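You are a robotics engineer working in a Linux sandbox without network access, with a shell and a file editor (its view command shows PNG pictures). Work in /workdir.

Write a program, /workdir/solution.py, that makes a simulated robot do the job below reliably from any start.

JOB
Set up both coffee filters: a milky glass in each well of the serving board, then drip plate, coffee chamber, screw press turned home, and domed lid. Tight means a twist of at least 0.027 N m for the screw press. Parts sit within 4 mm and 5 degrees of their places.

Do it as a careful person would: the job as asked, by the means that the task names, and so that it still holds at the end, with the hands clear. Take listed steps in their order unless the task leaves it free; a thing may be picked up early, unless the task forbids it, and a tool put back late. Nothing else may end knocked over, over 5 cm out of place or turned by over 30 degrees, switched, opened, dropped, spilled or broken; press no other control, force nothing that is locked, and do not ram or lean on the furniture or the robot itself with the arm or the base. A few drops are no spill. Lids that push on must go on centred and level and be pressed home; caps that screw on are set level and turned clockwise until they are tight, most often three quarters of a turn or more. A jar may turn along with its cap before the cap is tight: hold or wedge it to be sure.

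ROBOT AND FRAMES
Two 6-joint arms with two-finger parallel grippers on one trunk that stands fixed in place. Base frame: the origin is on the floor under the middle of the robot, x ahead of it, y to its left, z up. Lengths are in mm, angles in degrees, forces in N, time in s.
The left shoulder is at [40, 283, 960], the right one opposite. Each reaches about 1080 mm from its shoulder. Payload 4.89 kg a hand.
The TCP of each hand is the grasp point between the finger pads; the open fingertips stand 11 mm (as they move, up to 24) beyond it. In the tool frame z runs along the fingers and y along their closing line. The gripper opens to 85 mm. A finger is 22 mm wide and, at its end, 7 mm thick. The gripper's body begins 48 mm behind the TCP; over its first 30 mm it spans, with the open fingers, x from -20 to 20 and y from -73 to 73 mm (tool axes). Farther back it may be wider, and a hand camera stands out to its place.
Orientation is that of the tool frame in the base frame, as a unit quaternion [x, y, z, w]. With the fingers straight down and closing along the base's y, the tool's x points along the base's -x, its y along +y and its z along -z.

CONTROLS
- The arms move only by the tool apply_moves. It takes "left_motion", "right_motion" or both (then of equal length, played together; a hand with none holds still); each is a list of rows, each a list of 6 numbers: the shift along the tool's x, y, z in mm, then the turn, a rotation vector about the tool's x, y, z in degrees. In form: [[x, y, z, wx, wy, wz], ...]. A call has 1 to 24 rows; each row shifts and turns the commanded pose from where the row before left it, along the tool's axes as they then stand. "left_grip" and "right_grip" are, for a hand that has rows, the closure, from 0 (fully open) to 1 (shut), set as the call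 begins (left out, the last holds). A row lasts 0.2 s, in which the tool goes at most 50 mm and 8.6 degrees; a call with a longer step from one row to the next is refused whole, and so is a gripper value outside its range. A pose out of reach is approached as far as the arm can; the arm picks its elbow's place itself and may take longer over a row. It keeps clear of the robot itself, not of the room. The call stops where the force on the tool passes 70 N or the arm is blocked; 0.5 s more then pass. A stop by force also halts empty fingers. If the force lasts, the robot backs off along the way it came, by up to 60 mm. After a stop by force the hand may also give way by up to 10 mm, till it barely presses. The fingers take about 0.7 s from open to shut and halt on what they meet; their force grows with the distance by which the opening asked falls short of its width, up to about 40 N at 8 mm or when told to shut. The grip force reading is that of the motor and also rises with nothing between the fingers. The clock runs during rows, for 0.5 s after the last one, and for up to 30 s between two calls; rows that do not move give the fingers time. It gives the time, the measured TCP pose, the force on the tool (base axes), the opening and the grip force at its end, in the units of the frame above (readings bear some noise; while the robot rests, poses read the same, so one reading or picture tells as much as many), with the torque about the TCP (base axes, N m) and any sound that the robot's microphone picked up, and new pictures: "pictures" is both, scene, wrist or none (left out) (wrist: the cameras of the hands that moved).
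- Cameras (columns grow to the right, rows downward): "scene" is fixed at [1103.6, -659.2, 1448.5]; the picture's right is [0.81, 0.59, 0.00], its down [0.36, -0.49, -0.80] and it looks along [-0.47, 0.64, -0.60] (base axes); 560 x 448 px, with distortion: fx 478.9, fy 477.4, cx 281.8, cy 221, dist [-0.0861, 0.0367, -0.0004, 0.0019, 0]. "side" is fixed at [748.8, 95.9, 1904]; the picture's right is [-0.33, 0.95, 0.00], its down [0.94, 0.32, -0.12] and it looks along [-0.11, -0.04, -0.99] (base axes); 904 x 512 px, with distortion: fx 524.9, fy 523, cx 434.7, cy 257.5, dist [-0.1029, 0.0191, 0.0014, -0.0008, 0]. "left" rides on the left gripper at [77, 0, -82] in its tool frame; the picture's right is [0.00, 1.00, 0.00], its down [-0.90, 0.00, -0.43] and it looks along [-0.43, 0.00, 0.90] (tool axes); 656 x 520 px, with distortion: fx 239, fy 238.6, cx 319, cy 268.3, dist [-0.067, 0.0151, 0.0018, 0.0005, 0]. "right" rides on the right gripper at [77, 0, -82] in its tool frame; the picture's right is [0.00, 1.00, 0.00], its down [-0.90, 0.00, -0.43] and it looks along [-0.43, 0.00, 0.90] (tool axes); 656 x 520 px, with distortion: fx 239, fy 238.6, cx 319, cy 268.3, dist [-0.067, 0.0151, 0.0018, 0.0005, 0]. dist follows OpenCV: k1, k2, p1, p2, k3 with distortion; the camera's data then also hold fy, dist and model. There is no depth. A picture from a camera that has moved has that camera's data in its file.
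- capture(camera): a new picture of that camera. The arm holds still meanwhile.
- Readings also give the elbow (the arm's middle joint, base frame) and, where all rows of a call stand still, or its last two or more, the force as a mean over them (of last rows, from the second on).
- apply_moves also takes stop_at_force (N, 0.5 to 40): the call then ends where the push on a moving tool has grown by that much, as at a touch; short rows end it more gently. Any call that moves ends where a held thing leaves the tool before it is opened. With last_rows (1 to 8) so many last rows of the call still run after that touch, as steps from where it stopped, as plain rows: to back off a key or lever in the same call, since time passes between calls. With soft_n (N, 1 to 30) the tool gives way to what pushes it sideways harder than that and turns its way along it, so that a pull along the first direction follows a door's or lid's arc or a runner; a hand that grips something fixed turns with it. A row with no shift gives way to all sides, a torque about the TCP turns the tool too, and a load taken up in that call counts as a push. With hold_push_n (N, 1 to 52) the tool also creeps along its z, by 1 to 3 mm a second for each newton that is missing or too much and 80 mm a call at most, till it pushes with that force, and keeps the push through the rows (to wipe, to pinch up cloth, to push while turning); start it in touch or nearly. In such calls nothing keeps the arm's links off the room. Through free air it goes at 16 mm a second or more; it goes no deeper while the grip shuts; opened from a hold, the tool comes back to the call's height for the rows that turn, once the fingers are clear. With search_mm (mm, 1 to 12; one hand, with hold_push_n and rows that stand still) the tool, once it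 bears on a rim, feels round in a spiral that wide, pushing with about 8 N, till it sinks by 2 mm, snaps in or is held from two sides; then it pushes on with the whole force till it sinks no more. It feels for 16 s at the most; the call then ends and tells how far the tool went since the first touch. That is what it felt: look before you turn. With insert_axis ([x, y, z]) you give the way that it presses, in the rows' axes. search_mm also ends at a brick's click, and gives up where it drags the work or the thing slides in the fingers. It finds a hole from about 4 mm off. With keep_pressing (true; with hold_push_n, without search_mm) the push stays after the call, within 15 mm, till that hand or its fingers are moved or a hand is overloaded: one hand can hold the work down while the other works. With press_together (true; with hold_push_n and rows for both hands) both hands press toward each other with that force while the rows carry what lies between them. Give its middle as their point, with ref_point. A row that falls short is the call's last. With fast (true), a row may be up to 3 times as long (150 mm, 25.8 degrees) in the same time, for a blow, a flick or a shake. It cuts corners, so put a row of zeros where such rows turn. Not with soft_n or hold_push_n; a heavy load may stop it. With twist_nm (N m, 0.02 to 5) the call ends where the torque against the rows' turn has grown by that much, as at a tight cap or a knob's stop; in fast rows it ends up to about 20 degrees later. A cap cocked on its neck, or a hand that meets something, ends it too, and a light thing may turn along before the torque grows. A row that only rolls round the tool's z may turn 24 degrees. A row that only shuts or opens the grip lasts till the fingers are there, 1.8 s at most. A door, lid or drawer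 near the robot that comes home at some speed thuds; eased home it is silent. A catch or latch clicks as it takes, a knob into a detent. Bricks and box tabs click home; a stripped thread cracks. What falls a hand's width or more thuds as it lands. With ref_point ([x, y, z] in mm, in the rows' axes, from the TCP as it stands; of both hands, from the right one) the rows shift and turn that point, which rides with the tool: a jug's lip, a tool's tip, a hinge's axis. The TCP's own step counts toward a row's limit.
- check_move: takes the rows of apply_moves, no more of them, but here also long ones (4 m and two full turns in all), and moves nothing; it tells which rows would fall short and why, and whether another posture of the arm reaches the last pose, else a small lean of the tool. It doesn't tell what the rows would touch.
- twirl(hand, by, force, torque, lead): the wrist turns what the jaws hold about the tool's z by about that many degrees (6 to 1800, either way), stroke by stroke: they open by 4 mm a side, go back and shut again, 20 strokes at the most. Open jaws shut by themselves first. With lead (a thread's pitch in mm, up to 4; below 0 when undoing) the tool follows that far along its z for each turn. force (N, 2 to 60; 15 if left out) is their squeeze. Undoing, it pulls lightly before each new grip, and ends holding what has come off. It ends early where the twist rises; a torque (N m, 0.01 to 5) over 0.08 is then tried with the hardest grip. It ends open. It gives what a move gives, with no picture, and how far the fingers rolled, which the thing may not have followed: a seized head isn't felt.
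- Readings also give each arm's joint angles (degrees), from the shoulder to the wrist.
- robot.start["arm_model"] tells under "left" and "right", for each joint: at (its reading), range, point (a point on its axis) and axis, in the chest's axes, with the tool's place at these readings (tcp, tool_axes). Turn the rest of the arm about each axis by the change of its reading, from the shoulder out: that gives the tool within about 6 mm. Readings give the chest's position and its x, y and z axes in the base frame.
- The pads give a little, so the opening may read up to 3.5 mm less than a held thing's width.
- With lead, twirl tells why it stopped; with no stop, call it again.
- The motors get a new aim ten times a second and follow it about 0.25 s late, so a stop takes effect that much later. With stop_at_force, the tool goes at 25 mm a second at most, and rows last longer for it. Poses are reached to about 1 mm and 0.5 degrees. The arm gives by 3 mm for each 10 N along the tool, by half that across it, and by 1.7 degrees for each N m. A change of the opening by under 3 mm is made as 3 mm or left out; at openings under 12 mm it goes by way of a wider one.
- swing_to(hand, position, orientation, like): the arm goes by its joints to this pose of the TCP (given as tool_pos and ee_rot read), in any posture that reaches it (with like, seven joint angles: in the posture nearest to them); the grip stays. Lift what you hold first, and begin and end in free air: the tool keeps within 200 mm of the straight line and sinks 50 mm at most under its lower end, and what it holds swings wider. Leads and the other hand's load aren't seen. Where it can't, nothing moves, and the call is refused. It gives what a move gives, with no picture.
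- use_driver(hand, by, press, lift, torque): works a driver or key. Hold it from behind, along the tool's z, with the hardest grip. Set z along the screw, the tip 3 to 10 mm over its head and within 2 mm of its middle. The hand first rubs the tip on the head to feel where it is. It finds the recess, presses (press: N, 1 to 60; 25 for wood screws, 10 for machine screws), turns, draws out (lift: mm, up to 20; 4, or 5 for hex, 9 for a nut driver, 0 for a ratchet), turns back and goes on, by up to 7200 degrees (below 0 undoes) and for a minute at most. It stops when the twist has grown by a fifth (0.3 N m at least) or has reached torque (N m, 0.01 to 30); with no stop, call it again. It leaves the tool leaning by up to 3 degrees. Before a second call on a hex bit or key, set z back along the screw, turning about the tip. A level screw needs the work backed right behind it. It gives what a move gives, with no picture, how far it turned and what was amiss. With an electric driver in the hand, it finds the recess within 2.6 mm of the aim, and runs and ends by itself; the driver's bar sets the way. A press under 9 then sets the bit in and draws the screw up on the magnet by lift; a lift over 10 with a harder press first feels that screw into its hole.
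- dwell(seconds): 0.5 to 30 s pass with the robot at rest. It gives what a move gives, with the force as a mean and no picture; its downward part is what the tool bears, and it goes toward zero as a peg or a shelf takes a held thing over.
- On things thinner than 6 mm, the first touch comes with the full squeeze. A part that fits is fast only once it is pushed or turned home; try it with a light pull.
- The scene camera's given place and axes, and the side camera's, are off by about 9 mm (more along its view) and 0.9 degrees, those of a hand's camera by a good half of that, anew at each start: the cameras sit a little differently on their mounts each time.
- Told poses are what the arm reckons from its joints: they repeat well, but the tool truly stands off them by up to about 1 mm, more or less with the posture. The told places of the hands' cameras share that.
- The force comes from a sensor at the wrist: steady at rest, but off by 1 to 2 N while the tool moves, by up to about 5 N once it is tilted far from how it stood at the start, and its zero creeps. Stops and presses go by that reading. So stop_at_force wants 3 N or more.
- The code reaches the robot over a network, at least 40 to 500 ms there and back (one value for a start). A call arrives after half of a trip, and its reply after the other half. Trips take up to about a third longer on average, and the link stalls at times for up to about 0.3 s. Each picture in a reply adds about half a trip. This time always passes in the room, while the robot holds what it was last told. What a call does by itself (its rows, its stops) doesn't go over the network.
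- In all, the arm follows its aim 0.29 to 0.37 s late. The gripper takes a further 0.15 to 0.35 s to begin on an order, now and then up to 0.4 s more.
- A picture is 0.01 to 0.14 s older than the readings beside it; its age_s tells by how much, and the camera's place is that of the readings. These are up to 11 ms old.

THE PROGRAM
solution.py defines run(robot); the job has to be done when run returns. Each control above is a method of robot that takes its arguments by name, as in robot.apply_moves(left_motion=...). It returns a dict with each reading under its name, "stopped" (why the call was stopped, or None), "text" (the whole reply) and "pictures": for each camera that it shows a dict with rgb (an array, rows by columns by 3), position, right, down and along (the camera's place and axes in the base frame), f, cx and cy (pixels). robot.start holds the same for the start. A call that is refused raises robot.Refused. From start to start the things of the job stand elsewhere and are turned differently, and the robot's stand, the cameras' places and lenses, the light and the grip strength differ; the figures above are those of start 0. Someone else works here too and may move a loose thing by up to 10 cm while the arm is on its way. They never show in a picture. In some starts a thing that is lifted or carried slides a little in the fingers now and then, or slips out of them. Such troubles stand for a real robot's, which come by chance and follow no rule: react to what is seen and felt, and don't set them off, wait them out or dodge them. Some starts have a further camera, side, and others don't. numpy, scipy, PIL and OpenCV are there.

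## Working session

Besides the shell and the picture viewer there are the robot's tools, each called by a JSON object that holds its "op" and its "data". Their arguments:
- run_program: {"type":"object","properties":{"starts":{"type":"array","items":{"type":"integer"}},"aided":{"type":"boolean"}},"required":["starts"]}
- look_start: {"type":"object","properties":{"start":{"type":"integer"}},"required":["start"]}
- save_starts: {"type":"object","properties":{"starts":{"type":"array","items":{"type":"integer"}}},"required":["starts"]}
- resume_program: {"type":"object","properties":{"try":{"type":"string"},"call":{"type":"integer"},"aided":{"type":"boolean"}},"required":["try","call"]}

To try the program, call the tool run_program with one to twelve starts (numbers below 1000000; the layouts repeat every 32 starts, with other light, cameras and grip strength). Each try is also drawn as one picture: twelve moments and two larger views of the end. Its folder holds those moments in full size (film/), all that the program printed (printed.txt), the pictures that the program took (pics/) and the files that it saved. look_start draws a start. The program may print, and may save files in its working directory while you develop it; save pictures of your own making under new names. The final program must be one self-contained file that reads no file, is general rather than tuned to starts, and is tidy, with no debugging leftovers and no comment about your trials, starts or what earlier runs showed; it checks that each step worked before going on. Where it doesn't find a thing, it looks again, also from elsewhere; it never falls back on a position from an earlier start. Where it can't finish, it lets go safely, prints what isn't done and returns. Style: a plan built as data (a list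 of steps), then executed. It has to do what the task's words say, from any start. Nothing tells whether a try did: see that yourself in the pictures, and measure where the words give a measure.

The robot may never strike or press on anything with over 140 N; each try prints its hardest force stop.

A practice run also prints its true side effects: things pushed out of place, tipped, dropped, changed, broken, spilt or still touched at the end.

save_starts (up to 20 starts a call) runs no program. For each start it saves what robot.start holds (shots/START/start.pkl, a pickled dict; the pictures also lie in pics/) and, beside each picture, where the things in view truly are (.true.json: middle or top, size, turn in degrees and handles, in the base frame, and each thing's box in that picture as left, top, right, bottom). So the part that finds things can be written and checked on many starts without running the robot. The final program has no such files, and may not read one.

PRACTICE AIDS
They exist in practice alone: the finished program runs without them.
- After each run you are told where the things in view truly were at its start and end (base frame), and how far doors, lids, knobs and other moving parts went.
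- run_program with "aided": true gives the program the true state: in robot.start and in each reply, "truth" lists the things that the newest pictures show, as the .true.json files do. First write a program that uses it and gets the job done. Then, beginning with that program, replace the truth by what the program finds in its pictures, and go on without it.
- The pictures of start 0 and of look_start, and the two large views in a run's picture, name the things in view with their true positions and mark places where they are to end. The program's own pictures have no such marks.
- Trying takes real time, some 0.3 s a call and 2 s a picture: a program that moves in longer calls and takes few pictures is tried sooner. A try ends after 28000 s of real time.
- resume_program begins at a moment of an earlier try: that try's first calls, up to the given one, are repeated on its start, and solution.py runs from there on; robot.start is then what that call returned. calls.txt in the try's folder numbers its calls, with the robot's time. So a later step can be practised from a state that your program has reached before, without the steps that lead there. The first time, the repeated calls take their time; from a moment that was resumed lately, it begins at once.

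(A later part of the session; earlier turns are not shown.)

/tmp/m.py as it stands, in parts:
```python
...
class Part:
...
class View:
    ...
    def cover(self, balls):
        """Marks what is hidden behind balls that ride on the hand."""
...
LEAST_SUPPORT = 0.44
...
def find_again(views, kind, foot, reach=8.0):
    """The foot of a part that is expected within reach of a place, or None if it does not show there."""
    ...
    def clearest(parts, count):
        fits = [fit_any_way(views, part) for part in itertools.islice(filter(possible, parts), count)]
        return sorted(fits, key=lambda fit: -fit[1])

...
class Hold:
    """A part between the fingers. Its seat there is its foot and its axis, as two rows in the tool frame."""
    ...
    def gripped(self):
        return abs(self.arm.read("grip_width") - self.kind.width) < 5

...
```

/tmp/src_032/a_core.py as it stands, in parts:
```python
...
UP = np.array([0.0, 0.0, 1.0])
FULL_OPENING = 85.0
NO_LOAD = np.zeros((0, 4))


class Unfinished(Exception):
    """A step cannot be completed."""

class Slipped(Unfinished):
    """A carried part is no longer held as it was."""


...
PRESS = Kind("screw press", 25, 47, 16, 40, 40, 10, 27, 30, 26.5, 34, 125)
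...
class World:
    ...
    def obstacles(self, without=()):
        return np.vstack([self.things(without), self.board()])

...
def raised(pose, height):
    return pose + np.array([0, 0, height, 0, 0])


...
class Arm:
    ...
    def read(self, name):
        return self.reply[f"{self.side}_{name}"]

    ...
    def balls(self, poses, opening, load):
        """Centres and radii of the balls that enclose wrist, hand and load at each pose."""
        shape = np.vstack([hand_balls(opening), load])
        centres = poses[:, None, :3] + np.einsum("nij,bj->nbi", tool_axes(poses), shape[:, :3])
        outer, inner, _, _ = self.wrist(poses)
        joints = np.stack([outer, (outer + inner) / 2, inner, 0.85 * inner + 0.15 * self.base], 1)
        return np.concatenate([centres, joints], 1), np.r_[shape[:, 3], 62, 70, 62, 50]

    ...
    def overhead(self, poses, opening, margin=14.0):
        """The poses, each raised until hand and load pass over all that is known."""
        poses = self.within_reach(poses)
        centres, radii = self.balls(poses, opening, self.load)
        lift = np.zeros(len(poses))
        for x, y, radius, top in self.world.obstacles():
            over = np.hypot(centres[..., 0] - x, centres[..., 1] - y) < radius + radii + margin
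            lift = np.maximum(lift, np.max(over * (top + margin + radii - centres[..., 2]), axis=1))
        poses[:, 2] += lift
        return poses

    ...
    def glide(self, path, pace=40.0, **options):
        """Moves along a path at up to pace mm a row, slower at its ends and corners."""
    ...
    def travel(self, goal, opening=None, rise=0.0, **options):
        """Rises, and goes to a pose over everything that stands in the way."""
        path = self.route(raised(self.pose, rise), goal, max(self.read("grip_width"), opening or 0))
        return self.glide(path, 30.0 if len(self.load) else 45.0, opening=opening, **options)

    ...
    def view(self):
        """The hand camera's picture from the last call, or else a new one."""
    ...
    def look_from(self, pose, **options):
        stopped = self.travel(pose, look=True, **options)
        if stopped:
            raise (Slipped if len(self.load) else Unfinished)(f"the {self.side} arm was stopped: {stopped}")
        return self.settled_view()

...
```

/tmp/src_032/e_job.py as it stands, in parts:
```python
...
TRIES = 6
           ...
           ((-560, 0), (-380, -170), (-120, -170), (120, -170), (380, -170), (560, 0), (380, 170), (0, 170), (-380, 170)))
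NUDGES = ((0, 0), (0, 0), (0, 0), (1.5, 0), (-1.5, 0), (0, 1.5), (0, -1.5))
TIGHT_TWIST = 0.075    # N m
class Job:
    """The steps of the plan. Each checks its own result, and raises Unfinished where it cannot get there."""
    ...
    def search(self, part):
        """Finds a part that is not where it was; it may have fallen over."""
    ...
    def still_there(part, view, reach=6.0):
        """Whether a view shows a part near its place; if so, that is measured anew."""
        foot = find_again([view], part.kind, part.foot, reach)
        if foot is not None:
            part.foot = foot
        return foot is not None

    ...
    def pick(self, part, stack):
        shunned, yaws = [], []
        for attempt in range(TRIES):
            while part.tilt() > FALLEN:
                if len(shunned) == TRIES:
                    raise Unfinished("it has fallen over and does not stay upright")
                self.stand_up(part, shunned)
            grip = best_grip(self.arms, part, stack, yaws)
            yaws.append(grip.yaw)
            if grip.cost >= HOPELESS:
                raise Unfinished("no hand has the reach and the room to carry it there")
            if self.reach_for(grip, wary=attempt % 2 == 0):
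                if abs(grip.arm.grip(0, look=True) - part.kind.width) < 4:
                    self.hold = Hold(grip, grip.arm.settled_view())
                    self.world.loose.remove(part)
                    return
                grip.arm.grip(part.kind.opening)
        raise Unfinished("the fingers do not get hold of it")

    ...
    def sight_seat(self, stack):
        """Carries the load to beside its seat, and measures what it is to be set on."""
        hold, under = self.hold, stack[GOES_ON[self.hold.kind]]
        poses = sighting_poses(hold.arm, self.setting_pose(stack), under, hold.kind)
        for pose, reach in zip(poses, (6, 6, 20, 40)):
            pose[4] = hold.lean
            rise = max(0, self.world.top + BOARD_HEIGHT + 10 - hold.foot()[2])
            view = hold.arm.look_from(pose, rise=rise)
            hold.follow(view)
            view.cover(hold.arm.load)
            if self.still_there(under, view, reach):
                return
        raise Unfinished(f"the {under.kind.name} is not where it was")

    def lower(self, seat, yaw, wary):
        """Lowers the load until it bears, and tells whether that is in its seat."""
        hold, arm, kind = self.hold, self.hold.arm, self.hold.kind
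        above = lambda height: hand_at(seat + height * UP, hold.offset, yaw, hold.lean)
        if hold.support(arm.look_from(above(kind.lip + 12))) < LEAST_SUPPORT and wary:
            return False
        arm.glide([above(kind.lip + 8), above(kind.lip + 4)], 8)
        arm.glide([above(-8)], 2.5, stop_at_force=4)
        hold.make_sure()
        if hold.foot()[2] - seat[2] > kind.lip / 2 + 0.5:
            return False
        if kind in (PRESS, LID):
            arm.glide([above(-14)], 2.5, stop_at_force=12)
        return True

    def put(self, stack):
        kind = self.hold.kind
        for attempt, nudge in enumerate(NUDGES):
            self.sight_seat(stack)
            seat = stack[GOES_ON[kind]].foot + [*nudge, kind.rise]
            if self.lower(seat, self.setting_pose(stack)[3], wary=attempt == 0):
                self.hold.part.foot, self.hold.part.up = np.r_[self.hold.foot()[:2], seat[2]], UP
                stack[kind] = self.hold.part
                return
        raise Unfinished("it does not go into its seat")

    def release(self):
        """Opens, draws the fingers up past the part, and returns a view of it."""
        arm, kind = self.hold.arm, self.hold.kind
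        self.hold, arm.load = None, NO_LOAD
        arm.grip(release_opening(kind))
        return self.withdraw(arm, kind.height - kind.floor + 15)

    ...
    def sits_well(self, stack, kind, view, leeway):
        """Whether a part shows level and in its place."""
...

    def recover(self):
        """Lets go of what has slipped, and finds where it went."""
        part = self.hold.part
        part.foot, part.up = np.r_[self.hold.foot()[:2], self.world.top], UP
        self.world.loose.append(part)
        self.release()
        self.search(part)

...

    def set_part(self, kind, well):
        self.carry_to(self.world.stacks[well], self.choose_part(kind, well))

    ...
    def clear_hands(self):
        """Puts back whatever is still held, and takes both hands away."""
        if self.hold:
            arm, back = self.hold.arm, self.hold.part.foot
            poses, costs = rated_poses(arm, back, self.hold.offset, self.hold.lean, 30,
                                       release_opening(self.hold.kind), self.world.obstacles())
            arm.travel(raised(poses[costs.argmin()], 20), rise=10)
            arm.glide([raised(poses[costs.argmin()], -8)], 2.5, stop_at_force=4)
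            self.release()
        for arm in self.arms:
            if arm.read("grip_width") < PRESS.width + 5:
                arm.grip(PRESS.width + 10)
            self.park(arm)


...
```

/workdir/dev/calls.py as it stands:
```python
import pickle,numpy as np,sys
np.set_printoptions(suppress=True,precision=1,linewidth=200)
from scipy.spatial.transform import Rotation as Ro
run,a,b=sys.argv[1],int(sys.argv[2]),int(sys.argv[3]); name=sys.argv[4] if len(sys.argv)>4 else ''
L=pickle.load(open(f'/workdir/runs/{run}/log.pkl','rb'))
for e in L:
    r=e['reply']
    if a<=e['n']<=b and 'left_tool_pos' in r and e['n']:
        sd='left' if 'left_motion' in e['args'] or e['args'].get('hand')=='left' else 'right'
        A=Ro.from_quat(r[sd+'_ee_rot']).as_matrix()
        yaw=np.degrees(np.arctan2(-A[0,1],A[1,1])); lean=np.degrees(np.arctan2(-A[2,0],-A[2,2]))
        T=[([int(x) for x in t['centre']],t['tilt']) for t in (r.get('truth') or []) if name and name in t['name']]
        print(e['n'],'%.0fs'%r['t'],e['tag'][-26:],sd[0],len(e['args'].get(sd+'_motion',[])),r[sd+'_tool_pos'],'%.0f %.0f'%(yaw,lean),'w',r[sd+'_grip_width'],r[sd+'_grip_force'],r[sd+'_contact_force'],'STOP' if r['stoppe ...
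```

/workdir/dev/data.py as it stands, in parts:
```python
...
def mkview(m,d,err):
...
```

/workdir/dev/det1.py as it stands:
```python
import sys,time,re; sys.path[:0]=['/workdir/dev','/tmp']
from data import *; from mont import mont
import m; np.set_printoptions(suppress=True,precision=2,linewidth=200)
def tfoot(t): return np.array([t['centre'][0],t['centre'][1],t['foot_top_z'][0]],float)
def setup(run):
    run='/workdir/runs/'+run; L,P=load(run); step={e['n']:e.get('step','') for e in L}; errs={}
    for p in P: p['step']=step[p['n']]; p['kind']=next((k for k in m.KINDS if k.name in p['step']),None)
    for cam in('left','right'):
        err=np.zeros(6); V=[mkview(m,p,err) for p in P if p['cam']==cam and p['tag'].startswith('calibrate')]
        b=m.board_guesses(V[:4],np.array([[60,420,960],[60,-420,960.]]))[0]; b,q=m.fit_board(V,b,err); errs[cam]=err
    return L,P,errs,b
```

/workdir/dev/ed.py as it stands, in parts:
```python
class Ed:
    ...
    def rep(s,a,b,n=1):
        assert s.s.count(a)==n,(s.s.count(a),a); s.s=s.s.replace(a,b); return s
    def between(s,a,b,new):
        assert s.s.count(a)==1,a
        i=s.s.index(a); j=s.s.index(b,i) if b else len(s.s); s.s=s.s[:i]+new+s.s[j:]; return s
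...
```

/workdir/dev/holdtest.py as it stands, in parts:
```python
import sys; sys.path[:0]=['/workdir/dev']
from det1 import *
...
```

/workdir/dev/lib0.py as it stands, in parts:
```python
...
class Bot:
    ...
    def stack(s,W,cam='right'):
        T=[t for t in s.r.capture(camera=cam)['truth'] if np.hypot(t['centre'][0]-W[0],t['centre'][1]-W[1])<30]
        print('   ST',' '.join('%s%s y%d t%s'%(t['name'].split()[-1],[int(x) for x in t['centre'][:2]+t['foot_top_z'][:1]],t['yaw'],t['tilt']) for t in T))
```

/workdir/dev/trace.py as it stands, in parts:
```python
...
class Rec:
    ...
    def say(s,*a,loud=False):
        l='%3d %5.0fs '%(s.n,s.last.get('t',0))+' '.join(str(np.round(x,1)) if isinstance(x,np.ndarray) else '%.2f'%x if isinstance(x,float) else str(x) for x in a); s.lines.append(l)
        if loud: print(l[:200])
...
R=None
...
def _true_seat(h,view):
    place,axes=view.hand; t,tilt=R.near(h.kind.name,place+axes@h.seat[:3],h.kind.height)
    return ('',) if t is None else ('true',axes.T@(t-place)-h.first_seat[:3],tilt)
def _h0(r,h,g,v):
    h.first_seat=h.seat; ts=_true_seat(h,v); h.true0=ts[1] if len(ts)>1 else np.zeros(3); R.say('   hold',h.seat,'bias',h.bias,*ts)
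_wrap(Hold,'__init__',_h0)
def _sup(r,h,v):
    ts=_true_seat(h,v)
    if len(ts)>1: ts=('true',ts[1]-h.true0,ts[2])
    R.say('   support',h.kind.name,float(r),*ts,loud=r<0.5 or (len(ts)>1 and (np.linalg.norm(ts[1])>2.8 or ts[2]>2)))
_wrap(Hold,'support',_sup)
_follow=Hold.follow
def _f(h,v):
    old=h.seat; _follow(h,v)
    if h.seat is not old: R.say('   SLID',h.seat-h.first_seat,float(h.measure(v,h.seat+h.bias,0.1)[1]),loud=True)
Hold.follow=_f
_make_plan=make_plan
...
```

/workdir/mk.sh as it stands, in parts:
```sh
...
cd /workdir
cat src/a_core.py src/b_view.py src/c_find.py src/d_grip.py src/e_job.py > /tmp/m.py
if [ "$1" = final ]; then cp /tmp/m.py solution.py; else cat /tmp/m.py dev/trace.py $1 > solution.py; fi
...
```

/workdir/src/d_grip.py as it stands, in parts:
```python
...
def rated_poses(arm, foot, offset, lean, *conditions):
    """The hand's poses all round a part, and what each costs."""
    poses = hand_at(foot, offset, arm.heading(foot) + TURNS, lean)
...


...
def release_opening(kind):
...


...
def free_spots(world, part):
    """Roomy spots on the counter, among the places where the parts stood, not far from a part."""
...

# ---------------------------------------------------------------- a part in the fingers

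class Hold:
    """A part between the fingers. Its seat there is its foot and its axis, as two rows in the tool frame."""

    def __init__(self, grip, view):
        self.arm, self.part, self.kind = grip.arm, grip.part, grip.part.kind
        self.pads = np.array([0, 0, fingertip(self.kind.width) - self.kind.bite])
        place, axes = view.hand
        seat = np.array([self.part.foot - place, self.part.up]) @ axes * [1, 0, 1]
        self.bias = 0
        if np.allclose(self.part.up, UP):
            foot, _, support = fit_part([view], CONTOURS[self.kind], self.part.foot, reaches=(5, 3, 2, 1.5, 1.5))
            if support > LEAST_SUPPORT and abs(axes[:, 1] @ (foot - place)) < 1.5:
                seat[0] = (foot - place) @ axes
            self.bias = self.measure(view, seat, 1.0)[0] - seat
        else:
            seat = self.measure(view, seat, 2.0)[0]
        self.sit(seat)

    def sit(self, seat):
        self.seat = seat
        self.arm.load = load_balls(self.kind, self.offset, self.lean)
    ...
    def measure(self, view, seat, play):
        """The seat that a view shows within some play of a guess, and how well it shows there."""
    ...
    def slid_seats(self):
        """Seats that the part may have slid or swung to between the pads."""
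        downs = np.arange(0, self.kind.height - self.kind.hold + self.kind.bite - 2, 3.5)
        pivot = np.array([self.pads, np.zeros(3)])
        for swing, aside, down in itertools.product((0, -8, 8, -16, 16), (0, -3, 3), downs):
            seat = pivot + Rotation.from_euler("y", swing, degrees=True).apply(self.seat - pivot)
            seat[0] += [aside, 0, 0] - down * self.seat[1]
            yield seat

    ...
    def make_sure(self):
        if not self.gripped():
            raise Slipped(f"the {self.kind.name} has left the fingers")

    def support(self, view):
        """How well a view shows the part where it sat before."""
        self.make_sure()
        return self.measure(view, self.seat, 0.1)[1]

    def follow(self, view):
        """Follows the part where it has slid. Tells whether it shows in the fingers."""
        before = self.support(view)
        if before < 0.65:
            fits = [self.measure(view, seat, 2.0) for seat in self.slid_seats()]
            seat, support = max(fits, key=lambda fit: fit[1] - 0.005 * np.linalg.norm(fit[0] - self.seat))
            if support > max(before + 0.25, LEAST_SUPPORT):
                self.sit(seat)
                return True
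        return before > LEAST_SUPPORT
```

```bash
cd /workdir && cat > /tmp/e1.py <<'E'
import sys; sys.path.insert(0,'/workdir/dev')
from ed import Ed
with Ed('d_grip.py') as e:
    e.rep('''        self.sit(seat)

    def sit(''','''        self.sit(seat)
        self.least_support = min(LEAST_SUPPORT, 0.6 * self.measure(view, seat, 0.1)[1])

    def sit(''')
    e.rep("downs = np.arange(0, self","downs = np.arange(-3.5, self")
    e.between('''        before = self.support(view)
''',None,'''        def clearest(seats):
            fits = [self.measure(view, seat, 2.0) for seat in seats]
            return sorted(fits, key=lambda fit: 0.005 * np.linalg.norm(fit[0] - self.seat) - fit[1])

        before = self.support(view)
        if before < 0.65:
            seat, support = clearest(seat for seat, _ in clearest(self.slid_seats())[:12])[0]
            if support > max(before + 0.25, 0.55):
                self.sit(seat)
                return True
        return before > self.least_support
''')
E
python3 /tmp/e1.py && ./mk.sh && python3 dev/holdtest.py 032_start42 032_start36 032_start37 024_start9 024_start4 016_start10 019_start4 019_start5 023_start9 020_start14 020_start33
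```

```text
032_start42 25 milky glass 0.21 0.74 True moved [ 2.79 -4.41 18.05] tilt 3.7 4 err [-0.4   0.58  2.92] 1.8s
032_start42 26 milky glass 0.34 0.92 True moved [-0.73 -0.57 -2.26] tilt 3.5 3 err [0.04 0.23 0.9 ] 1.8s
032_start42 27 milky glass 0.22 0.22 False moved [0. 0. 0.] tilt 3.1 9 err [-6.28 -3.52  3.52] 2.1s
032_start42 28 milky glass 0.16 0.76 True moved [11.6   7.2  -3.04] tilt 9.0 9 err [ 0.78 -0.29  1.14] 2.3s
032_start42 33 milky glass 0.31 0.69 True moved [ 6.03  0.8  -1.2 ] tilt 13.2 14 err [1.02 0.15 1.06] 2.0s
032_start42 37 milky glass 0.21 0.72 True moved [ 3.82 -0.99 -1.96] tilt 15.4 16 err [ 1.25 -0.37  1.65] 2.1s
032_start42 41 milky glass 0.30 0.69 True moved [ 2.16 -0.   -1.15] tilt 17.2 18 err [ 1.37 -0.48  1.06] 1.9s
032_start42 45 milky glass 0.14 0.66 True moved [ 2.74  0.57 -1.45] tilt 18.9 20 err [0.93 0.1  0.1 ] 2.1s
032_start42 49 milky glass 0.15 0.69 True moved [ 1.97  0.48 -0.36] tilt 21.0 22 err [0.67 0.11 1.66] 2.2s
032_start42 16 median xy 0.95
032_start36 214 screw press 0.31 0.72 True moved [-3.7  -0.37  0.14] tilt 4.9 3 err [-1.77 -1.34 -1.13] 1.5s
032_start36 22 median xy 0.63
032_start37 102 screw press 0.48 0.84 True moved [ 1.15 -0.02  1.49] tilt 3.5 0 err [ 0.11 -0.06  0.91] 1.6s
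032_start37 20 median xy 0.33
024_start9 171 screw press 0.47 0.73 True moved [-2.2  -0.01 -0.  ] tilt 2.8 0 err [-1.25 -0.35 -0.14] 1.5s
024_start9 244 screw press 0.58 0.76 True moved [ 0.81 -0.04 -2.77] tilt 3.8 1 err [ 2.74 -0.26 -2.85] 1.6s
024_start9 245 screw press 0.35 0.73 True moved [-0.32  0.15  7.01] tilt 1.3 0 err [ 1.17  0.08 -1.41] 1.5s
024_start9 22 median xy 0.62
024_start4 122 coffee chamber 0.10 0.98 True moved [ 0.74 -0.05  4.19] tilt 0.2 0 err [1.13 0.08 0.39] 1.1s
024_start4 20 median xy 0.78
016_start10 171 screw press 0.37 0.78 True moved [ 1.    0.23 10.11] tilt 0.6 1 err [-0.05 -0.13 -0.3 ] 1.4s
016_start10 20 median xy 0.55
019_start4 101 screw press 0.22 0.71 True moved [0.93 0.54 7.01] tilt 0.9 1 err [-0.25  0.79  0.55] 1.5s
019_start4 258 domed lid 0.59 0.86 True moved [-1.04  0.2  -1.15] tilt 4.9 0 err [ 0.24  0.58 -2.04] 1.2s
019_start4 20 median xy 0.64
019_start5 177 screw press 0.52 0.84 True moved [ 1.77  0.23 -0.38] tilt 1.6 0 err [ 1.12  0.61 -0.69] 1.6s
019_start5 20 median xy 0.61
023_start9 171 screw press 0.45 0.84 True moved [-0.41  0.31  2.79] tilt 3.6 1 err [ 2.   -0.38 -2.95] 1.7s
023_start9 172 screw press 0.58 0.58 True moved [0. 0. 0.] tilt 3.6 1 err [ 2.66 -0.35 -2.96] 1.7s
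023_start9 20 median xy 0.68
020_start14 37 milky glass 0.23 0.77 True moved [ 1.14 -1.48 -5.29] tilt 1.5 1 err [ 0.63 -0.54 -1.17] 2.3s
020_start14 20 median xy 0.68
020_start33 24 milky glass 0.41 0.90 True moved [-0.08 -0.01  2.14] tilt 0.3 0 err [-0.73 -0.17 -0.69] 1.6s
020_start33 20 median xy 0.51
```

```bash
cd /workdir && cat > dev/holdstat.py <<'E'
import sys; sys.path[:0]=['/workdir/dev']
from det1 import *
import types,collections,pickle
out=[]
for run in sys.argv[1:]:
    L,P,errs,b=setup(run); h=None
    for p in P:
        if p['cam'] not in errs or not p['kind']: continue
        tag=p['tag']; k=p['kind']
        if not(tag.endswith('pick/grip') or (h and ('sight_seat' in tag or 'lower' in tag))): continue
        v=mkview(m,p,errs[p['cam']]); place,axes=v.hand
        T=[t for t in p['truth'] if t['name']==k.name]
        if not T: continue
        t=min(T,key=lambda t:np.linalg.norm(np.array(t['centre'])-place))
        arm=types.SimpleNamespace(read=lambda n,p=p:p['reply'][p['cam']+'_'+n],aim=v.hand)
        if tag.endswith('pick/grip'):
            foot=m.find_again([v],k,tfoot(t)+[0,0,.1],3)
            if foot is None: foot=tfoot(t)
            h=m.Hold(types.SimpleNamespace(arm=arm,part=m.Part(k,foot)),v); e0=(h.foot()+k.height/2*m.UP-t['centre'])@axes; first=h.measure(v,h.seat,0.1)[1]; continue
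        h.arm=arm
        if not h.gripped(): h=None; continue
        up=axes@h.seat[1]; err=(h.foot()+k.height/2*up-t['centre'])@axes-e0
        out.append((k.name,run,p['n'],first,h.support(v),err,t['tilt']))
pickle.dump(out,open('/tmp/holdstat.pkl','wb'))
for k in m.KINDS:
    v=[o for o in out if o[0]==k.name]; still=[o for o in v if np.linalg.norm(o[5])<2.3 and o[6]<3]
    print(k.name,len(still),'first',np.percentile([o[3] for o in still],[0,10,50,100]),'support',np.percentile([o[4] for o in still],[0,2,10,50]),'ratio',np.percentile([o[4]/o[3] for o in still],[0,2,10,50]))
    for o in v:
        if not any(o is s for s in still) and o[1]!='032_start42': print('    ',o[1:3],'%.2f %.2f ratio %.2f'%(o[3],o[4],o[4]/o[3]),-o[5],o[6])
E
python3 dev/holdstat.py $(ls runs | grep -E "^(016|019|020|023|024|032)")
```

```text
Traceback (most recent call last):
  File "/workdir/dev/holdstat.py", line 6, in <module>
    L,P,errs,b=setup(run); h=None
               ~~~~~^^^^^
  File "/workdir/dev/det1.py", line 6, in setup
    run='/workdir/runs/'+run; L,P=load(run); step={e['n']:e.get('step','') for e in L}; errs={}
                                  ~~~~^^^^^
  File "/workdir/dev/data.py", line 3, in load
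    L=pickle.load(open(f'{run}/log.pkl','rb')); out=[]
                  ~~~~^^^^^^^^^^^^^^^^^^^^^^^
FileNotFoundError: [Errno 2] No such file or directory: '/workdir/runs/016_start5/log.pkl'
```

```bash
cd /workdir && python3 dev/holdstat.py $(ls runs/*/log.pkl | cut -d/ -f2 | grep -E "^(016|019|020|023|024|032)")
```

```text
milky glass 102 first [0.55 0.62 0.77 0.93] support [0.36 0.49 0.63 0.78] ratio [0.64 0.83 0.88 1.02]
     ('020_start14', 37) 0.91 0.23 ratio 0.25 [ 0.95 -0.06 -4.1 ] 1
     ('020_start14', 38) 0.91 0.20 ratio 0.21 [ 0.53 -0.39 -4.59] 1
     ('020_start33', 24) 0.83 0.41 ratio 0.49 [0.75 0.08 2.83] 0
     ('020_start33', 25) 0.83 0.35 ratio 0.42 [ 0.45 -0.03  2.29] 1
drip plate 104 first [0.57 0.75 0.89 0.96] support [0.55 0.65 0.69 0.88] ratio [0.74 0.83 0.93 0.99]
coffee chamber 102 first [0.59 0.71 0.91 1.  ] support [0.43 0.55 0.68 0.9 ] ratio [0.49 0.83 0.89 1.  ]
     ('024_start4', 122) 0.95 0.10 ratio 0.10 [-0.09 -0.19  3.76] 0
     ('024_start4', 123) 0.95 0.05 ratio 0.05 [0.   0.38 4.02] 0
screw press 95 first [0.48 0.6  0.69 0.85] support [0.41 0.44 0.52 0.63] ratio [0.58 0.66 0.81 0.91]
     ('016_start10', 171) 0.76 0.37 ratio 0.49 [ 1.53  0.24 10.32] 1
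     ('016_start10', 172) 0.76 0.34 ratio 0.45 [ 1.96  0.14 11.31] 1
     ('019_start4', 101) 0.62 0.22 ratio 0.36 [ 0.98 -0.57  6.5 ] 1
     ('019_start4', 102) 0.62 0.28 ratio 0.45 [ 1.11 -0.07  6.13] 1
     ('019_start5', 178) 0.75 0.61 ratio 0.82 [-0.21 -1.03 -0.14] 3
     ('023_start9', 171) 0.62 0.45 ratio 0.73 [-0.72  0.45  5.78] 1
     ('023_start9', 172) 0.62 0.34 ratio 0.55 [-1.37  0.41  5.79] 1
     ('024_start9', 245) 0.62 0.30 ratio 0.48 [-0.35 -0.11  5.66] 0
     ('024_start9', 246) 0.62 0.34 ratio 0.54 [ 0.17 -0.17  5.73] 0
     ('024_start9', 247) 0.62 0.30 ratio 0.48 [-0.27 -0.3   6.37] 1
     ('032_start36', 214) 0.69 0.31 ratio 0.45 [0.18 1.2  0.97] 3
     ('032_start36', 215) 0.69 0.36 ratio 0.53 [-0.08  0.79  0.7 ] 3
     ('032_start37', 103) 0.82 0.69 ratio 0.84 [-0.09 -0.12  0.23] 3
domed lid 104 first [0.61 0.71 0.75 0.87] support [0.54 0.56 0.6  0.66] ratio [0.71 0.71 0.78 0.88]
```

```bash
cd /workdir && cat > /tmp/e1.py <<'E'
import sys; sys.path.insert(0,'/workdir/dev')
from ed import Ed
with Ed('d_grip.py') as e:
    e.rep('''        self.least_support = min(LEAST_SUPPORT, 0.6 * self.measure(view, seat, 0.1)[1])
''','''        self.first_support = max(0.5, self.measure(view, seat, 0.1)[1])
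''')
    e.between('''    def support(self, view):''',None,'''    def support(self, view):
        """How well a view shows the part where it sat before, as a share of how well it showed when it was taken."""
        self.make_sure()
        return self.measure(view, self.seat, 0.1)[1] / self.first_support

    def follow(self, view):
        """Follows the part where it has slid. Tells whether it shows in the fingers."""
        def clearest(seats):
            fits = [self.measure(view, seat, 2.0) for seat in seats]
            return sorted(fits, key=lambda fit: 0.005 * np.linalg.norm(fit[0] - self.seat) - fit[1])

        before = self.support(view)
        if before < 0.75:
            seat, support = clearest(seat for seat, _ in clearest(self.slid_seats())[:12])[0]
            if support / self.first_support > max(before + 0.3, 0.8):
                self.sit(seat)
                return True
        return before > STILL_SEATED
''')
    e.rep('''class Hold:''','''STILL_SEATED = 0.62


class Hold:''')
    e.rep('''a part in the fingers


STILL''','''a part in the fingers

STILL''') if '''a part in the fingers


STILL''' in e.s else None
with Ed('a_core.py') as e:
    e.rep('''NO_LOAD = np.zeros((0, 4))
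''','''NO_LOAD = np.zeros((0, 4))
SAG = np.array([0, 0, 8, 0])    # the room left under a load, which may slide down in the fingers
''')
    e.rep('''        centres, radii = self.balls(poses, opening, self.load)
        lift''','''        centres, radii = self.balls(poses, opening, np.vstack([self.load, self.load + SAG]))
        lift''')
    e.rep('''class Slipped(Unfinished):
    """A carried part is no longer held as it was."""''','''class Mishap(Unfinished):
    """A carried part cannot be set in its place from the grip that it is in."""''')
    e.rep('(Slipped if','(Mishap if')
with Ed('d_grip.py') as e: e.rep('raise Slipped','raise Mishap')
with Ed('e_job.py') as e:
    e.rep('''NUDGES = ((0, 0), (0, 0), (0, 0), (1.5, 0)''','''NUDGES = ((0, 0), (0, 0), (0, 0), (1.5, 0)''')
    e.rep('''            hold.follow(view)
            view.cover(hold.arm.load)
            if self.still_there(under, view, reach):
                return
        raise Unfinished(f"the {under.kind.name} is not where it was")
''','''            if hold.follow(view):
                view.cover(hold.arm.load)
                if self.still_there(under, view, reach):
                    return
        raise Mishap(f"it does not show in the fingers, or the {under.kind.name} is not where it was")
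''')
    e.rep("< LEAST_SUPPORT and wary:","< STILL_SEATED and wary:")
    e.rep("wary=attempt == 0):","wary=attempt % 2 == 0):")
    e.rep('''        raise Unfinished("it does not go into its seat")''','''        raise Mishap("it does not go into its seat")''')
    e.between('''    def recover(self):''','''    def set_part(''','''    def put_aside(self):
        """Sets the load down on a free spot of the counter, if it is still in the fingers, and lets go."""
        hold, arm, part = self.hold, self.hold.arm, self.hold.part
        if hold.gripped():
            rated = [rated_poses(arm, spot, hold.offset, hold.lean, 40, release_opening(hold.kind),
                                 self.world.obstacles(), arm.load) for spot in free_spots(self.world, part)]
            poses, costs = (np.concatenate(column) for column in zip(*rated))
            pose = poses[np.argmin(costs + 0.05 * np.linalg.norm(poses - arm.pose, axis=1))]
            arm.travel(raised(pose, 35), rise=10)
            if hold.gripped():
                arm.glide([raised(arm.pose, pose[2] - 8 - arm.pose[2])], 2.5, stop_at_force=4)
        part.foot, part.up = np.r_[hold.foot()[:2], self.world.top], UP
        self.world.loose.append(part)
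        self.release()

    def carry_to(self, stack, part):
        for attempt in range(TRIES):
            if part.kind in stack:
                self.world.loose.append(stack.pop(part.kind))
            self.pick(part, stack)
            try:
                self.put(stack)
            except Mishap as mishap:
                reason = str(mishap)
                self.put_aside()
                self.search(part)
                continue
            if self.sits_well(stack, part.kind, self.release(), min(3 + 0.5 * attempt, 4)):
                return
            reason = "it does not stay in its seat"
        raise Unfinished(reason)

''')
    e.between('''        """Puts back whatever is still held''','''        for arm in self.arms:
            if arm.read("grip_width") < PRESS''','''        """Sets down whatever is still held, and takes both hands away."""
        if self.hold:
            self.put_aside()
''')
E
python3 /tmp/e1.py && sed -n '/a part in the fingers/,/class Hold/p' src/d_grip.py
```

```text
# ---------------------------------------------------------------- a part in the fingers

STILL_SEATED = 0.62


class Hold:
```

```bash
cd /workdir && cat > /tmp/e1.py <<'E'
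import sys; sys.path.insert(0,'/workdir/dev')
from ed import Ed
with Ed('e_job.py') as e:
    e.rep('''            rated = [rated_poses(arm, spot, hold.offset, hold.lean, 40, release_opening(hold.kind),
                                 self.world.obstacles(), arm.load) for spot in free_spots(self.world, part)]
''','''            conditions = 40, release_opening(hold.kind), self.world.obstacles()
            rated = [rated_poses(arm, spot, hold.offset, hold.lean, *conditions)
                     for spot in free_spots(self.world, part) or [part.foot]]
''')
with Ed('../dev/trace.py') as e:
    e.rep("place+axes@h.seat[:3]","place+axes@h.seat[0]")
    e.rep("h.first_seat[:3]","h.first_seat[0]")
    e.rep("R.say('   hold',h.seat,'bias',h.bias,*ts)","R.say('   hold',h.seat[0],float(h.lean),'bias',(h.bias+np.zeros((2,3)))[0],float(h.first_support),*ts)")
    e.rep("loud=r<0.5 or","loud=r<0.7 or")
    e.rep('''    old=h.seat; _follow(h,v)
    if h.seat is not old: R.say('   SLID',h.seat-h.first_seat,float(h.measure(v,h.seat+h.bias,0.1)[1]),loud=True)
''','''    old=h.seat; ok=_follow(h,v)
    if h.seat is not old or not ok: R.say('   SLID',ok,(h.seat-h.first_seat)[0],(h.seat-h.first_seat)[1]*57.3,float(h.measure(v,h.seat,0.1)[1]/h.first_support),loud=True)
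    return ok
''')
open('/workdir/dev/x_aside.py','w').write('''
_done=set(); _sight=Job.sight_seat
def _s(j,stack):
    _sight(j,stack)
    if stack is j.world.stacks[1] and j.hold.kind not in _done:
        _done.add(j.hold.kind); R.say('PRACTICE mishap',j.hold.kind.name,loud=True); raise Mishap('practice')
Job.sight_seat=_s
''')
E
python3 /tmp/e1.py && ./mk.sh dev/x_aside.py && python3 dev/holdtest.py 032_start42 024_start9 023_start9
```

```text
032_start42 25 milky glass 0.29 1.02 True moved [ 2.79 -4.41 18.05] tilt 3.7 4 err [-0.4   0.58  2.92] 1.9s
032_start42 26 milky glass 0.47 1.27 True moved [-0.73 -0.57 -2.26] tilt 3.5 3 err [0.04 0.23 0.9 ] 1.9s
032_start42 27 milky glass 0.31 0.31 False moved [0. 0. 0.] tilt 3.1 9 err [-6.28 -3.52  3.52] 1.8s
032_start42 28 milky glass 0.22 1.05 True moved [11.6   7.2  -3.04] tilt 9.0 9 err [ 0.78 -0.29  1.14] 1.6s
032_start42 33 milky glass 0.43 0.95 True moved [ 6.03  0.8  -1.2 ] tilt 13.2 14 err [1.02 0.15 1.06] 1.5s
032_start42 37 milky glass 0.29 0.99 True moved [ 3.82 -0.99 -1.96] tilt 15.4 16 err [ 1.25 -0.37  1.65] 1.6s
032_start42 41 milky glass 0.42 0.95 True moved [ 2.16 -0.   -1.15] tilt 17.2 18 err [ 1.37 -0.48  1.06] 1.6s
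032_start42 45 milky glass 0.20 0.92 True moved [ 2.74  0.57 -1.45] tilt 18.9 20 err [0.93 0.1  0.1 ] 1.6s
032_start42 49 milky glass 0.21 0.96 True moved [ 1.97  0.48 -0.36] tilt 21.0 22 err [0.67 0.11 1.66] 1.6s
032_start42 16 median xy 0.95
024_start9 171 screw press 0.71 1.09 True moved [-2.2  -0.01 -0.  ] tilt 2.8 0 err [-1.25 -0.35 -0.14] 1.1s
024_start9 245 screw press 0.48 1.16 True moved [0.41 0.05 4.67] tilt 1.0 0 err [ 0.93  0.06 -0.98] 1.1s
024_start9 22 median xy 0.61
023_start9 171 screw press 0.73 1.34 True moved [-0.41  0.31  2.79] tilt 3.6 1 err [ 2.   -0.38 -2.95] 1.1s
023_start9 172 screw press 0.93 0.93 True moved [0. 0. 0.] tilt 3.6 1 err [ 2.66 -0.35 -2.96] 0.0s
023_start9 20 median xy 0.68
```

{"op": "run_program", "data": {"starts": [42,40], "aided": true}}

```text
start 42: the program ran to its end; ended at 956 s after 356 calls; force stops 0; side effects: none; picture: runs/033_start42/film.png
truly, at the start (base frame, mm): milky glass middle [825.0, 148.0, 842.0], turned -101.0 degrees; drip plate middle [882.0, 273.0, 809.0], turned 80.0 degrees; coffee chamber middle [768.0, 324.0, 830.0], turned -95.0 degrees; domed lid middle [685.0, 96.0, 818.0], turned 155.0 degrees; milky glass middle [895.0, -186.0, 842.0], turned -146.0 degrees; drip plate middle [893.0, -338.0, 809.0], turned 75.0 degrees; coffee chamber middle [735.0, -314.0, 830.0], turned -97.0 degrees; domed lid middle [723.0, -218.0, 818.0], turned 3.0 degrees; screw press middle [766.0, -33.0, 823.0], turned 79.0 degrees; screw press middle [687.0, -78.0, 823.0], turned -160.0 degrees; juice glass middle [1000.0, 265.0, 848.0], turned -90.0 degrees; serving board middle [855.0, -10.0, 809.0], turned -90.0 degrees
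truly, at the end (base frame, mm): milky glass middle [855.0, 47.0, 850.0], turned -108.0 degrees; drip plate middle [855.0, 47.0, 896.0], turned 29.0 degrees; coffee chamber middle [855.0, 47.0, 925.0], turned -176.0 degrees; domed lid middle [855.0, 48.0, 968.0], turned 155.0 degrees; milky glass middle [854.0, -68.0, 850.0], turned -143.0 degrees; drip plate middle [856.0, -67.0, 896.0], turned -25.0 degrees; coffee chamber middle [856.0, -68.0, 925.0], turned 165.0 degrees; domed lid middle [856.0, -69.0, 968.0], turned 12.0 degrees; screw press middle [856.0, -68.0, 940.0], turned -24.0 degrees; screw press middle [855.0, 47.0, 940.0], turned 152.0 degrees
truly, parts that move: utensil drawer slides from 0 (shut) to 315 (open) mm: 0 at the start, 0 to 0 on the way, 0 at the end
 37   143s PRACTICE mishap milky glass
 39   150s !! set_part/carry_to/put_aside stopped in row 17 (left hand): the force on the tool changed by as much as was asked; the commanded pose now lies on the row's line, as far along as the tool 
 48   188s   searched milky glass [849.7 171.2 842.5] 0.00 err [-0.3  0.2  0.5] tilt 0
 74   254s    again drip plate None [881.7 272.9 800. ] err [  8.7 -75.1   0.5] tilt 0
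 75   256s   reach False left cost 37.63 [881.2 272.8 821.6  14.1  25. ]
 76   257s   MOVED drip plate [881.7 272.9 800. ] [872.5 347.7 800. ] err [-0.5 -0.3  0.5] tilt 0
 76   257s   reach False left cost 42.27 [872.1 347.6 821.1  14.1  20. ]
 81   274s PRACTICE mishap drip plate
 83   280s !! set_part/carry_to/put_aside stopped in row 17 (left hand): the force on the tool changed by as much as was asked; the commanded pose now lies on the row's line, as far along as the tool 
 92   310s   searched drip plate [849.8 186.1 809.5] 0.00 err [-0.2  0.1  0.5] tilt 0
121   386s PRACTICE mishap coffee chamber
123   392s !! set_part/carry_to/put_aside stopped in row 17 (left hand): the force on the tool changed by as much as was asked; the commanded pose now lies on the row's line, as far along as the tool 
133   426s   searched coffee chamber [848.7 186.  830. ] 0.00 err [-0.3  0.  -0. ] tilt 0
224   627s PRACTICE mishap screw press
226   634s !! set_part/carry_to/put_aside stopped in row 17 (left hand): the force on the tool changed by as much as was asked; the commanded pose now lies on the row's line, as far along as the tool 
235   667s   searched screw press [729.5   6.5 823.5] 0.00 err [-0.5 -0.5  0.5] tilt 0
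328   868s PRACTICE mishap domed lid
330   875s !! set_part/carry_to/put_aside stopped in row 17 (left hand): the force on the tool changed by as much as was asked; the commanded pose now lies on the row's line, as far along as the tool 
339   910s   searched domed lid [804.7 185.2 818.5] 0.00 err [-0.3  0.2  0.5] tilt 0
Both filters are set up.

start 40: the program ran to its end; ended at 938 s after 349 calls; force stops 0; side effects: none; picture: runs/033_start40/film.png
truly, at the start (base frame, mm): milky glass middle [794.0, 101.0, 842.0], turned -11.0 degrees; drip plate middle [828.0, 259.0, 809.0], turned -85.0 degrees; coffee chamber middle [725.0, 315.0, 830.0], turned -163.0 degrees; domed lid middle [699.0, 65.0, 818.0], turned -165.0 degrees; milky glass middle [886.0, -285.0, 842.0], turned -77.0 degrees; drip plate middle [890.0, -397.0, 809.0], turned 122.0 degrees; coffee chamber middle [703.0, -295.0, 830.0], turned 1.0 degrees; domed lid middle [793.0, -278.0, 818.0], turned -99.0 degrees; screw press middle [747.0, -56.0, 823.0], turned -131.0 degrees; screw press middle [732.0, -187.0, 823.0], turned -44.0 degrees; juice glass middle [1000.0, 165.0, 848.0], turned -90.0 degrees; serving board middle [855.0, -110.0, 809.0], turned -90.0 degrees; lime half middle [1009.0, 10.0, 820.0], turned -90.0 degrees; spoon drawer middle [853.0, 420.0, 689.0], slid to 0.0 (shut 0.0, open 315.0)
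truly, at the end (base frame, mm): milky glass middle [854.0, -53.0, 850.0], turned -23.0 degrees; drip plate middle [855.0, -52.0, 896.0], turned -178.0 degrees; coffee chamber middle [856.0, -53.0, 925.0], turned 102.0 degrees; domed lid middle [856.0, -53.0, 968.0], turned -177.0 degrees; milky glass middle [854.0, -168.0, 850.0], turned -69.0 degrees; drip plate middle [855.0, -168.0, 896.0], turned 74.0 degrees; coffee chamber middle [855.0, -169.0, 925.0], turned -37.0 degrees; domed lid middle [855.0, -169.0, 968.0], turned -92.0 degrees; screw press middle [856.0, -53.0, 940.0], turned 175.0 degrees; screw press middle [855.0, -169.0, 940.0], turned -89.0 degrees
truly, parts that move: spoon drawer slides from 0 (shut) to 315 (open) mm: 0 at the start, 0 to 0 on the way, 0 at the end; utensil drawer slides from 0 (shut) to 315 (open) mm: 0 at the start, 0 to 0 on the way, 0 at the end
 36   138s PRACTICE mishap milky glass
 38   144s !! set_part/carry_to/put_aside stopped in row 17 (right hand): the force on the tool changed by as much as was asked; the commanded pose now lies on the row's line, as far along as the tool
 48   187s   searched milky glass [849.9  52.3 842.8] 0.00 err [-0.1 -0.7  0.8] tilt 0
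 77   262s PRACTICE mishap drip plate
 79   269s !! set_part/carry_to/put_aside stopped in row 17 (left hand): the force on the tool changed by as much as was asked; the commanded pose now lies on the row's line, as far along as the tool 
 88   299s   searched drip plate [819.8  67.2 809.8] 0.00 err [-0.2 -0.8  0.8] tilt 0
117   376s PRACTICE mishap coffee chamber
119   382s !! set_part/carry_to/put_aside stopped in row 18 (left hand): the force on the tool changed by as much as was asked; the commanded pose now lies on the row's line, as far along as the tool 
129   417s   searched coffee chamber [849.8  54.1 830.3] 0.00 err [-0.2 -0.9  0.3] tilt 0
219   613s PRACTICE mishap screw press
221   620s !! set_part/carry_to/put_aside stopped in row 17 (right hand): the force on the tool changed by as much as was asked; the commanded pose now lies on the row's line, as far along as the tool
231   660s   searched screw press [806.7  68.1 823.8] 0.00 err [-0.3  0.1  0.8] tilt 0
323   858s PRACTICE mishap domed lid
325   866s !! set_part/carry_to/put_aside stopped in row 17 (right hand): the force on the tool changed by as much as was asked; the commanded pose now lies on the row's line, as far along as the tool
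334   902s   searched domed lid [714.4 -95.1 818.8] 0.00 err [0.4 0.9 0.8] tilt 0
Both filters are set up.
```

```bash
cd /workdir && cat dev/x_undo.py; grep -h -i "undo" runs/032*/trace.txt | cut -c1-260; grep -n "SLID\|support" runs/033*/trace.txt | awk '{print}' | grep SLID; grep -B1 -A12 "== turn the screw press of filter 1" runs/033_start40/trace.txt | cut -c1-200
```

```text
# practice only: measures the torque that undoes the first press, then tightens it again
_tut=Job.turn_until_tight; _probed=[]
def _probe(job,arm,pose,lean,low,high,push):
    tight=_tut(job,arm,pose,lean,low,high,push)
    if tight and not _probed:
        _probed.append(1); mid=(low+high)/2; arm.grip(0); f0=arm.read('contact_force')[2]
        arm.glide([pose(mid,-6)],4); arm.call([[0.0]*6]*3); t0=arm.read('ft_torque')[2]; f=arm.read('contact_force')[2]-f0; T=[]
        for a in (1,2,3,4,6,8,10,13,16,20,25,30,40):
            arm.follow([pose(mid+a,-6)]); T.append(arm.read('ft_torque')[2]-t0)
        R.say('UNDO push %.1f lean %d'%(f,lean),' '.join('%.3f'%t for t in T),loud=True)
        arm.glide([pose(mid+40,0)],5); arm.grip(PRESS.width+9); arm.glide([pose(mid,0)],5)
        tight=_tut(job,arm,pose,lean,low,high,push)
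    return tight
Job.turn_until_tight=_probe
183   502s UNDO push 9.8 lean 0 -0.040 -0.040 -0.060 -0.050 -0.060 -0.060 -0.030 -0.030 -0.030 -0.030 -0.020 -0.020 0.010
185   533s UNDO push 9.5 lean 0 -0.030 -0.020 -0.030 -0.020 -0.030 -0.040 -0.040 0.010 -0.010 0.000 -0.010 -0.020 -0.010
183   463s UNDO push 11.2 lean 0 -0.010 -0.030 -0.030 -0.030 -0.040 -0.040 -0.040 -0.040 -0.030 -0.040 -0.030 -0.020 -0.020
180   473s UNDO push 10.6 lean 0 -0.040 -0.050 -0.060 -0.040 -0.040 -0.050 -0.050 -0.040 -0.060 -0.030 -0.040 -0.020 -0.030
180   436s UNDO push 10.4 lean 0 0.000 -0.020 -0.030 -0.040 -0.040 -0.040 -0.020 -0.020 -0.030 -0.030 -0.010 0.000 -0.010
153   478s    cpu 1.24
153   478s == turn the screw press of filter 1 home
153   478s    stroke right 0 -156.64 173.36
154   479s    again coffee chamber [ 853.9 -168.2  895.3] moved [0.2 0. ] err [-0.1  0.8  0.3] tilt 0
161   495s     stroke [856.1, -168.4, 974.6] [1.8, 0.6, 11.6] 165.00 False
167   507s     stroke [855.2, -169.2, 974.5] [-0.9, -0.2, 10.4] 164.70 False
173   520s     stroke [855.0, -168.8, 974.7] [-0.8, 0.0, 12.7] 164.90 False
179   532s     stroke [855.0, -168.4, 974.5] [0.1, -0.2, 11.2] 164.90 False
185   545s     stroke [854.9, -168.9, 974.5] [1.4, 0.9, 13.1] 164.80 False
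191   556s     stroke [854.8, -168.9, 974.4] [-0.8, 0.4, 12.3] 164.90 False
197   570s     stroke [855.0, -169.1, 974.5] [0.0, 0.0, 10.8] 164.70 False
203   581s     stroke [855.6, -168.7, 975.1] [-1.0, 0.3, 0.6] 31.40 True
209   590s     stroke [855.6, -168.9, 974.6] [-0.4, 0.3, 0.9] -145.00 True
214   599s    again coffee chamber [ 855.3 -168.1  895.3] moved [1.5 0.1] err [0.3 0.9 0.3] tilt 0
```

```bash
cd /workdir && python3 - <<'E'
import glob,re
for f in sorted(glob.glob('runs/0[23]*/trace.txt')):
    out=[];cur=None
    for l in open(f):
        m=re.search(r'stroke (left|right) (\d+) (\S+) (\S+)',l)
        if m: cur=[int(m.group(2)),round(float(m.group(4))-float(m.group(3))),'']; out.append(cur)
        m=re.search(r'stroke \[.*\] (\S+) (True|False)',l)
        if m and cur: cur[2]+= '.' if m.group(2)=='False' else '(%d)'%float(m.group(1))
        m=re.search(r'press height (\S+)',l)
        if m and cur and len(cur)==3: cur.append(float(m.group(1)))
    if out: print(f.split('/')[1],out)
E
```

```text
020_start13 [[0, 330, '.......(28)(-131)', 23.46], [0, 330, '.......(-89)(99)(73)', 21.51]]
020_start14 [[0, 330, '.......(64)(-110)', 22.06], [0, 330, '.......(59)(-125)', 24.11]]
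020_start15 [[0, 330, '.......(68)(-156)', 23.0], [0, 330, '.......(110)(-103)(-78)', 22.68]]
020_start32 [[0, 330, '.......(9)(-143)', 22.23], [0, 330, '.......(-2)(112)', 23.66]]
020_start33 [[0, 330, '.......(1)(-160)', 21.87], [0, 330, '.....(38)..(-150)(-32)', 21.8]]
020_start34 [[0, 330, '.......(30)(164)(-83)', 23.71], [0, 330, '.......(-41)(151)', 22.11]]
023_start6 [[0, 330, '.......(51)(-158)', 22.4], [0, 330, '.......(17)(-141)', 22.39]]
023_start9 [[0, 330, '.......(14)(-137)', 22.14], [0, 330, '.......(-23)(145)', 22.28]]
024_start0 [[0, 330, '.......(18)(-158)', 21.84], [0, 330, '.......(-44)(148)', 21.91]]
024_start4 [[0, 330, '.......(25)(-120)', 23.5], [0, 330, '.......(-25)(153)', 22.53]]
024_start9 [[0, 330, '.......(9)(-155)', 22.74], [0, 330, '.......(-67)(106)', 22.95]]
025_start1 [[0, 330, '.......(20)(-151)', 21.78], [0, 330, '.......(164)(-153)', 21.35]]
032_start35 [[0, 330, '.......(164)(-152)(-60)(88)(-118)', 22.06], [0, 330, '.......(-63)(152)', 21.76]]
032_start36 [[0, 330, '........(-162)(-71)(-110)(-73)', 22.58], [0, 330, '.......(-88)(156)', 22.04]]
032_start37 [[0, 330, '.......(112)(-128)(-101)(-69)', 23.5], [0, 330, '.......(139)(-111)', 21.52]]
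032_start38 [[0, 330, '.......(32)(-110)(-91)(-61)', 21.97], [0, 330, '.......(66)(-112)', 21.92]]
032_start39 [[0, 330, '.......(23)(-126)(-117)(-61)', 22.38], [0, 330, '.......(61)(-135)', 21.96]]
033_start40 [[0, 330, '.......(31)(-145)', 22.01], [0, 330, '.......(39)(-143)', 22.2]]
033_start42 [[0, 330, '.......(68)(-121)', 21.81], [0, 330, '.......(-18)(121)', 21.35]]
```

```bash
cd /workdir && python3 dev/calls.py 033_start40 196 214 && cat > /tmp/probe.py <<'E'
import numpy as np
def run(robot):
    Z=[0.0]*6
    def mv(rows,**k): return robot.apply_moves(right_motion=rows,**k)
    def tq(n=4):
        R=[mv([Z]) for _ in range(n)]
        return np.mean([r['right_ft_torque'][2] for r in R]),np.mean([r['right_contact_force'][2] for r in R])
    def yaws():
        r=mv([Z],pictures='both'); p=np.array(r['right_tool_pos'])
        return {t['name'][:7]:t['yaw'] for t in r['truth'] if np.hypot(*(np.array(t['centre'])-p)[:2])<15}
    t0,f0=tq(8); print('zero',t0,f0,yaws())
    mv([[0,0,0,0,0,170/8]]*8); a=170
    for i in range(20):
        mv([[0,0,0,0,0,6]]); a+=6; t,f=tq(3); print(a,'%.3f %.1f'%(t-t0,f),yaws() if i%4==3 else '')
    for i in range(14):
        mv([[0,0,0,0,0,-3]]); a-=3; t,f=tq(3); print(a,'%.3f %.1f'%(t-t0,f),yaws() if i%5==4 else '')
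E
cp /tmp/probe.py solution.py
```

```text
196 566s turn_home/turn_until_tight r 2 [855.3, -169.0, 975.2] 173 0 w 16.5 42.7 [-0.4, -0.4, 12.0]  
197 570s turn_home/turn_until_tight r 16 [855.0, -169.1, 974.5] -156 -0 w 16.5 42.7 [0.0, 0.0, 10.8]  
198 571s turn_home/turn_until_tight r 2 [854.9, -169.2, 974.9] -156 0 w 16.5 42.9 [-0.1, -0.2, 0.3]  
199 572s home/turn_until_tight/grip r 1 [854.9, -169.1, 975.1] -156 0 w 24.9 0.0 [-0.2, -0.1, 0.4]  
200 576s turn_home/turn_until_tight r 12 [855.1, -169.1, 975.6] 93 -0 w 24.9 0.1 [-0.6, -0.4, -0.1]  
201 577s home/turn_until_tight/grip r 1 [855.0, -169.1, 975.6] 93 -0 w 15.9 42.3 [-0.5, 0.0, -0.1]  
202 578s turn_home/turn_until_tight r 2 [855.1, -169.0, 975.5] 93 -0 w 15.9 43.2 [-1.4, -0.5, 11.9]  
203 581s turn_home/turn_until_tight r 12 [855.6, -168.7, 975.1] -23 0 w 15.9 43.0 [-1.0, 0.3, 0.6] STOP 
204 582s turn_home/turn_until_tight r 1 [855.5, -168.9, 975.1] -20 0 w 15.9 42.8 [-0.3, 0.0, 0.0]  
205 583s home/turn_until_tight/grip r 1 [855.5, -168.9, 975.2] -20 0 w 24.4 0.0 [-0.8, 0.0, -0.1]  
206 586s turn_home/turn_until_tight r 10 [855.8, -168.9, 974.6] 176 0 w 24.4 0.1 [-0.5, 0.2, 0.3]  
207 588s home/turn_until_tight/grip r 1 [855.8, -168.9, 974.6] 176 0 w 16.5 42.6 [-0.5, -0.3, 0.3]  
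208 589s turn_home/turn_until_tight r 2 [855.6, -168.7, 974.6] 176 -0 w 16.5 42.8 [-0.7, -0.4, 12.2]  
209 590s turn_home/turn_until_tight r 16 [855.6, -168.9, 974.6] 153 -0 w 16.5 42.6 [-0.4, 0.3, 0.9] STOP 
210 591s turn_home/turn_until_tight r 1 [855.6, -169.0, 974.7] 154 -0 w 16.5 43.0 [-0.5, 0.1, 0.1]  
211 593s home/turn_until_tight/grip r 1 [855.6, -169.0, 974.7] 154 -0 w 24.9 0.1 [-0.4, -0.1, 0.2]  
212 595s turn_home/turn_until_tight r 8 [855.8, -169.0, 975.1] 9 -0 w 24.9 0.0 [-0.2, -0.2, -0.2]  
213 597s turn_home/withdraw r 4 [855.9, -169.4, 1010.0] 9 -0 w 24.9 0.1 [-0.6, 0.0, -0.3]  
214 599s turn_home/withdraw r 3 [856.0, -169.2, 1024.7] 9 -0 w 85.3 0.1 [-0.1, -0.5, -0.2]  []
```

```bash
cd /workdir && sed -i 's|mv(\[\[0,0,0,0,0,170/8\]\]\*8); a=170|mv([[0,0,0,0,0,15]]*3); a=45|' /tmp/probe.py && cp /tmp/probe.py solution.py
```

```text
(no output)
```

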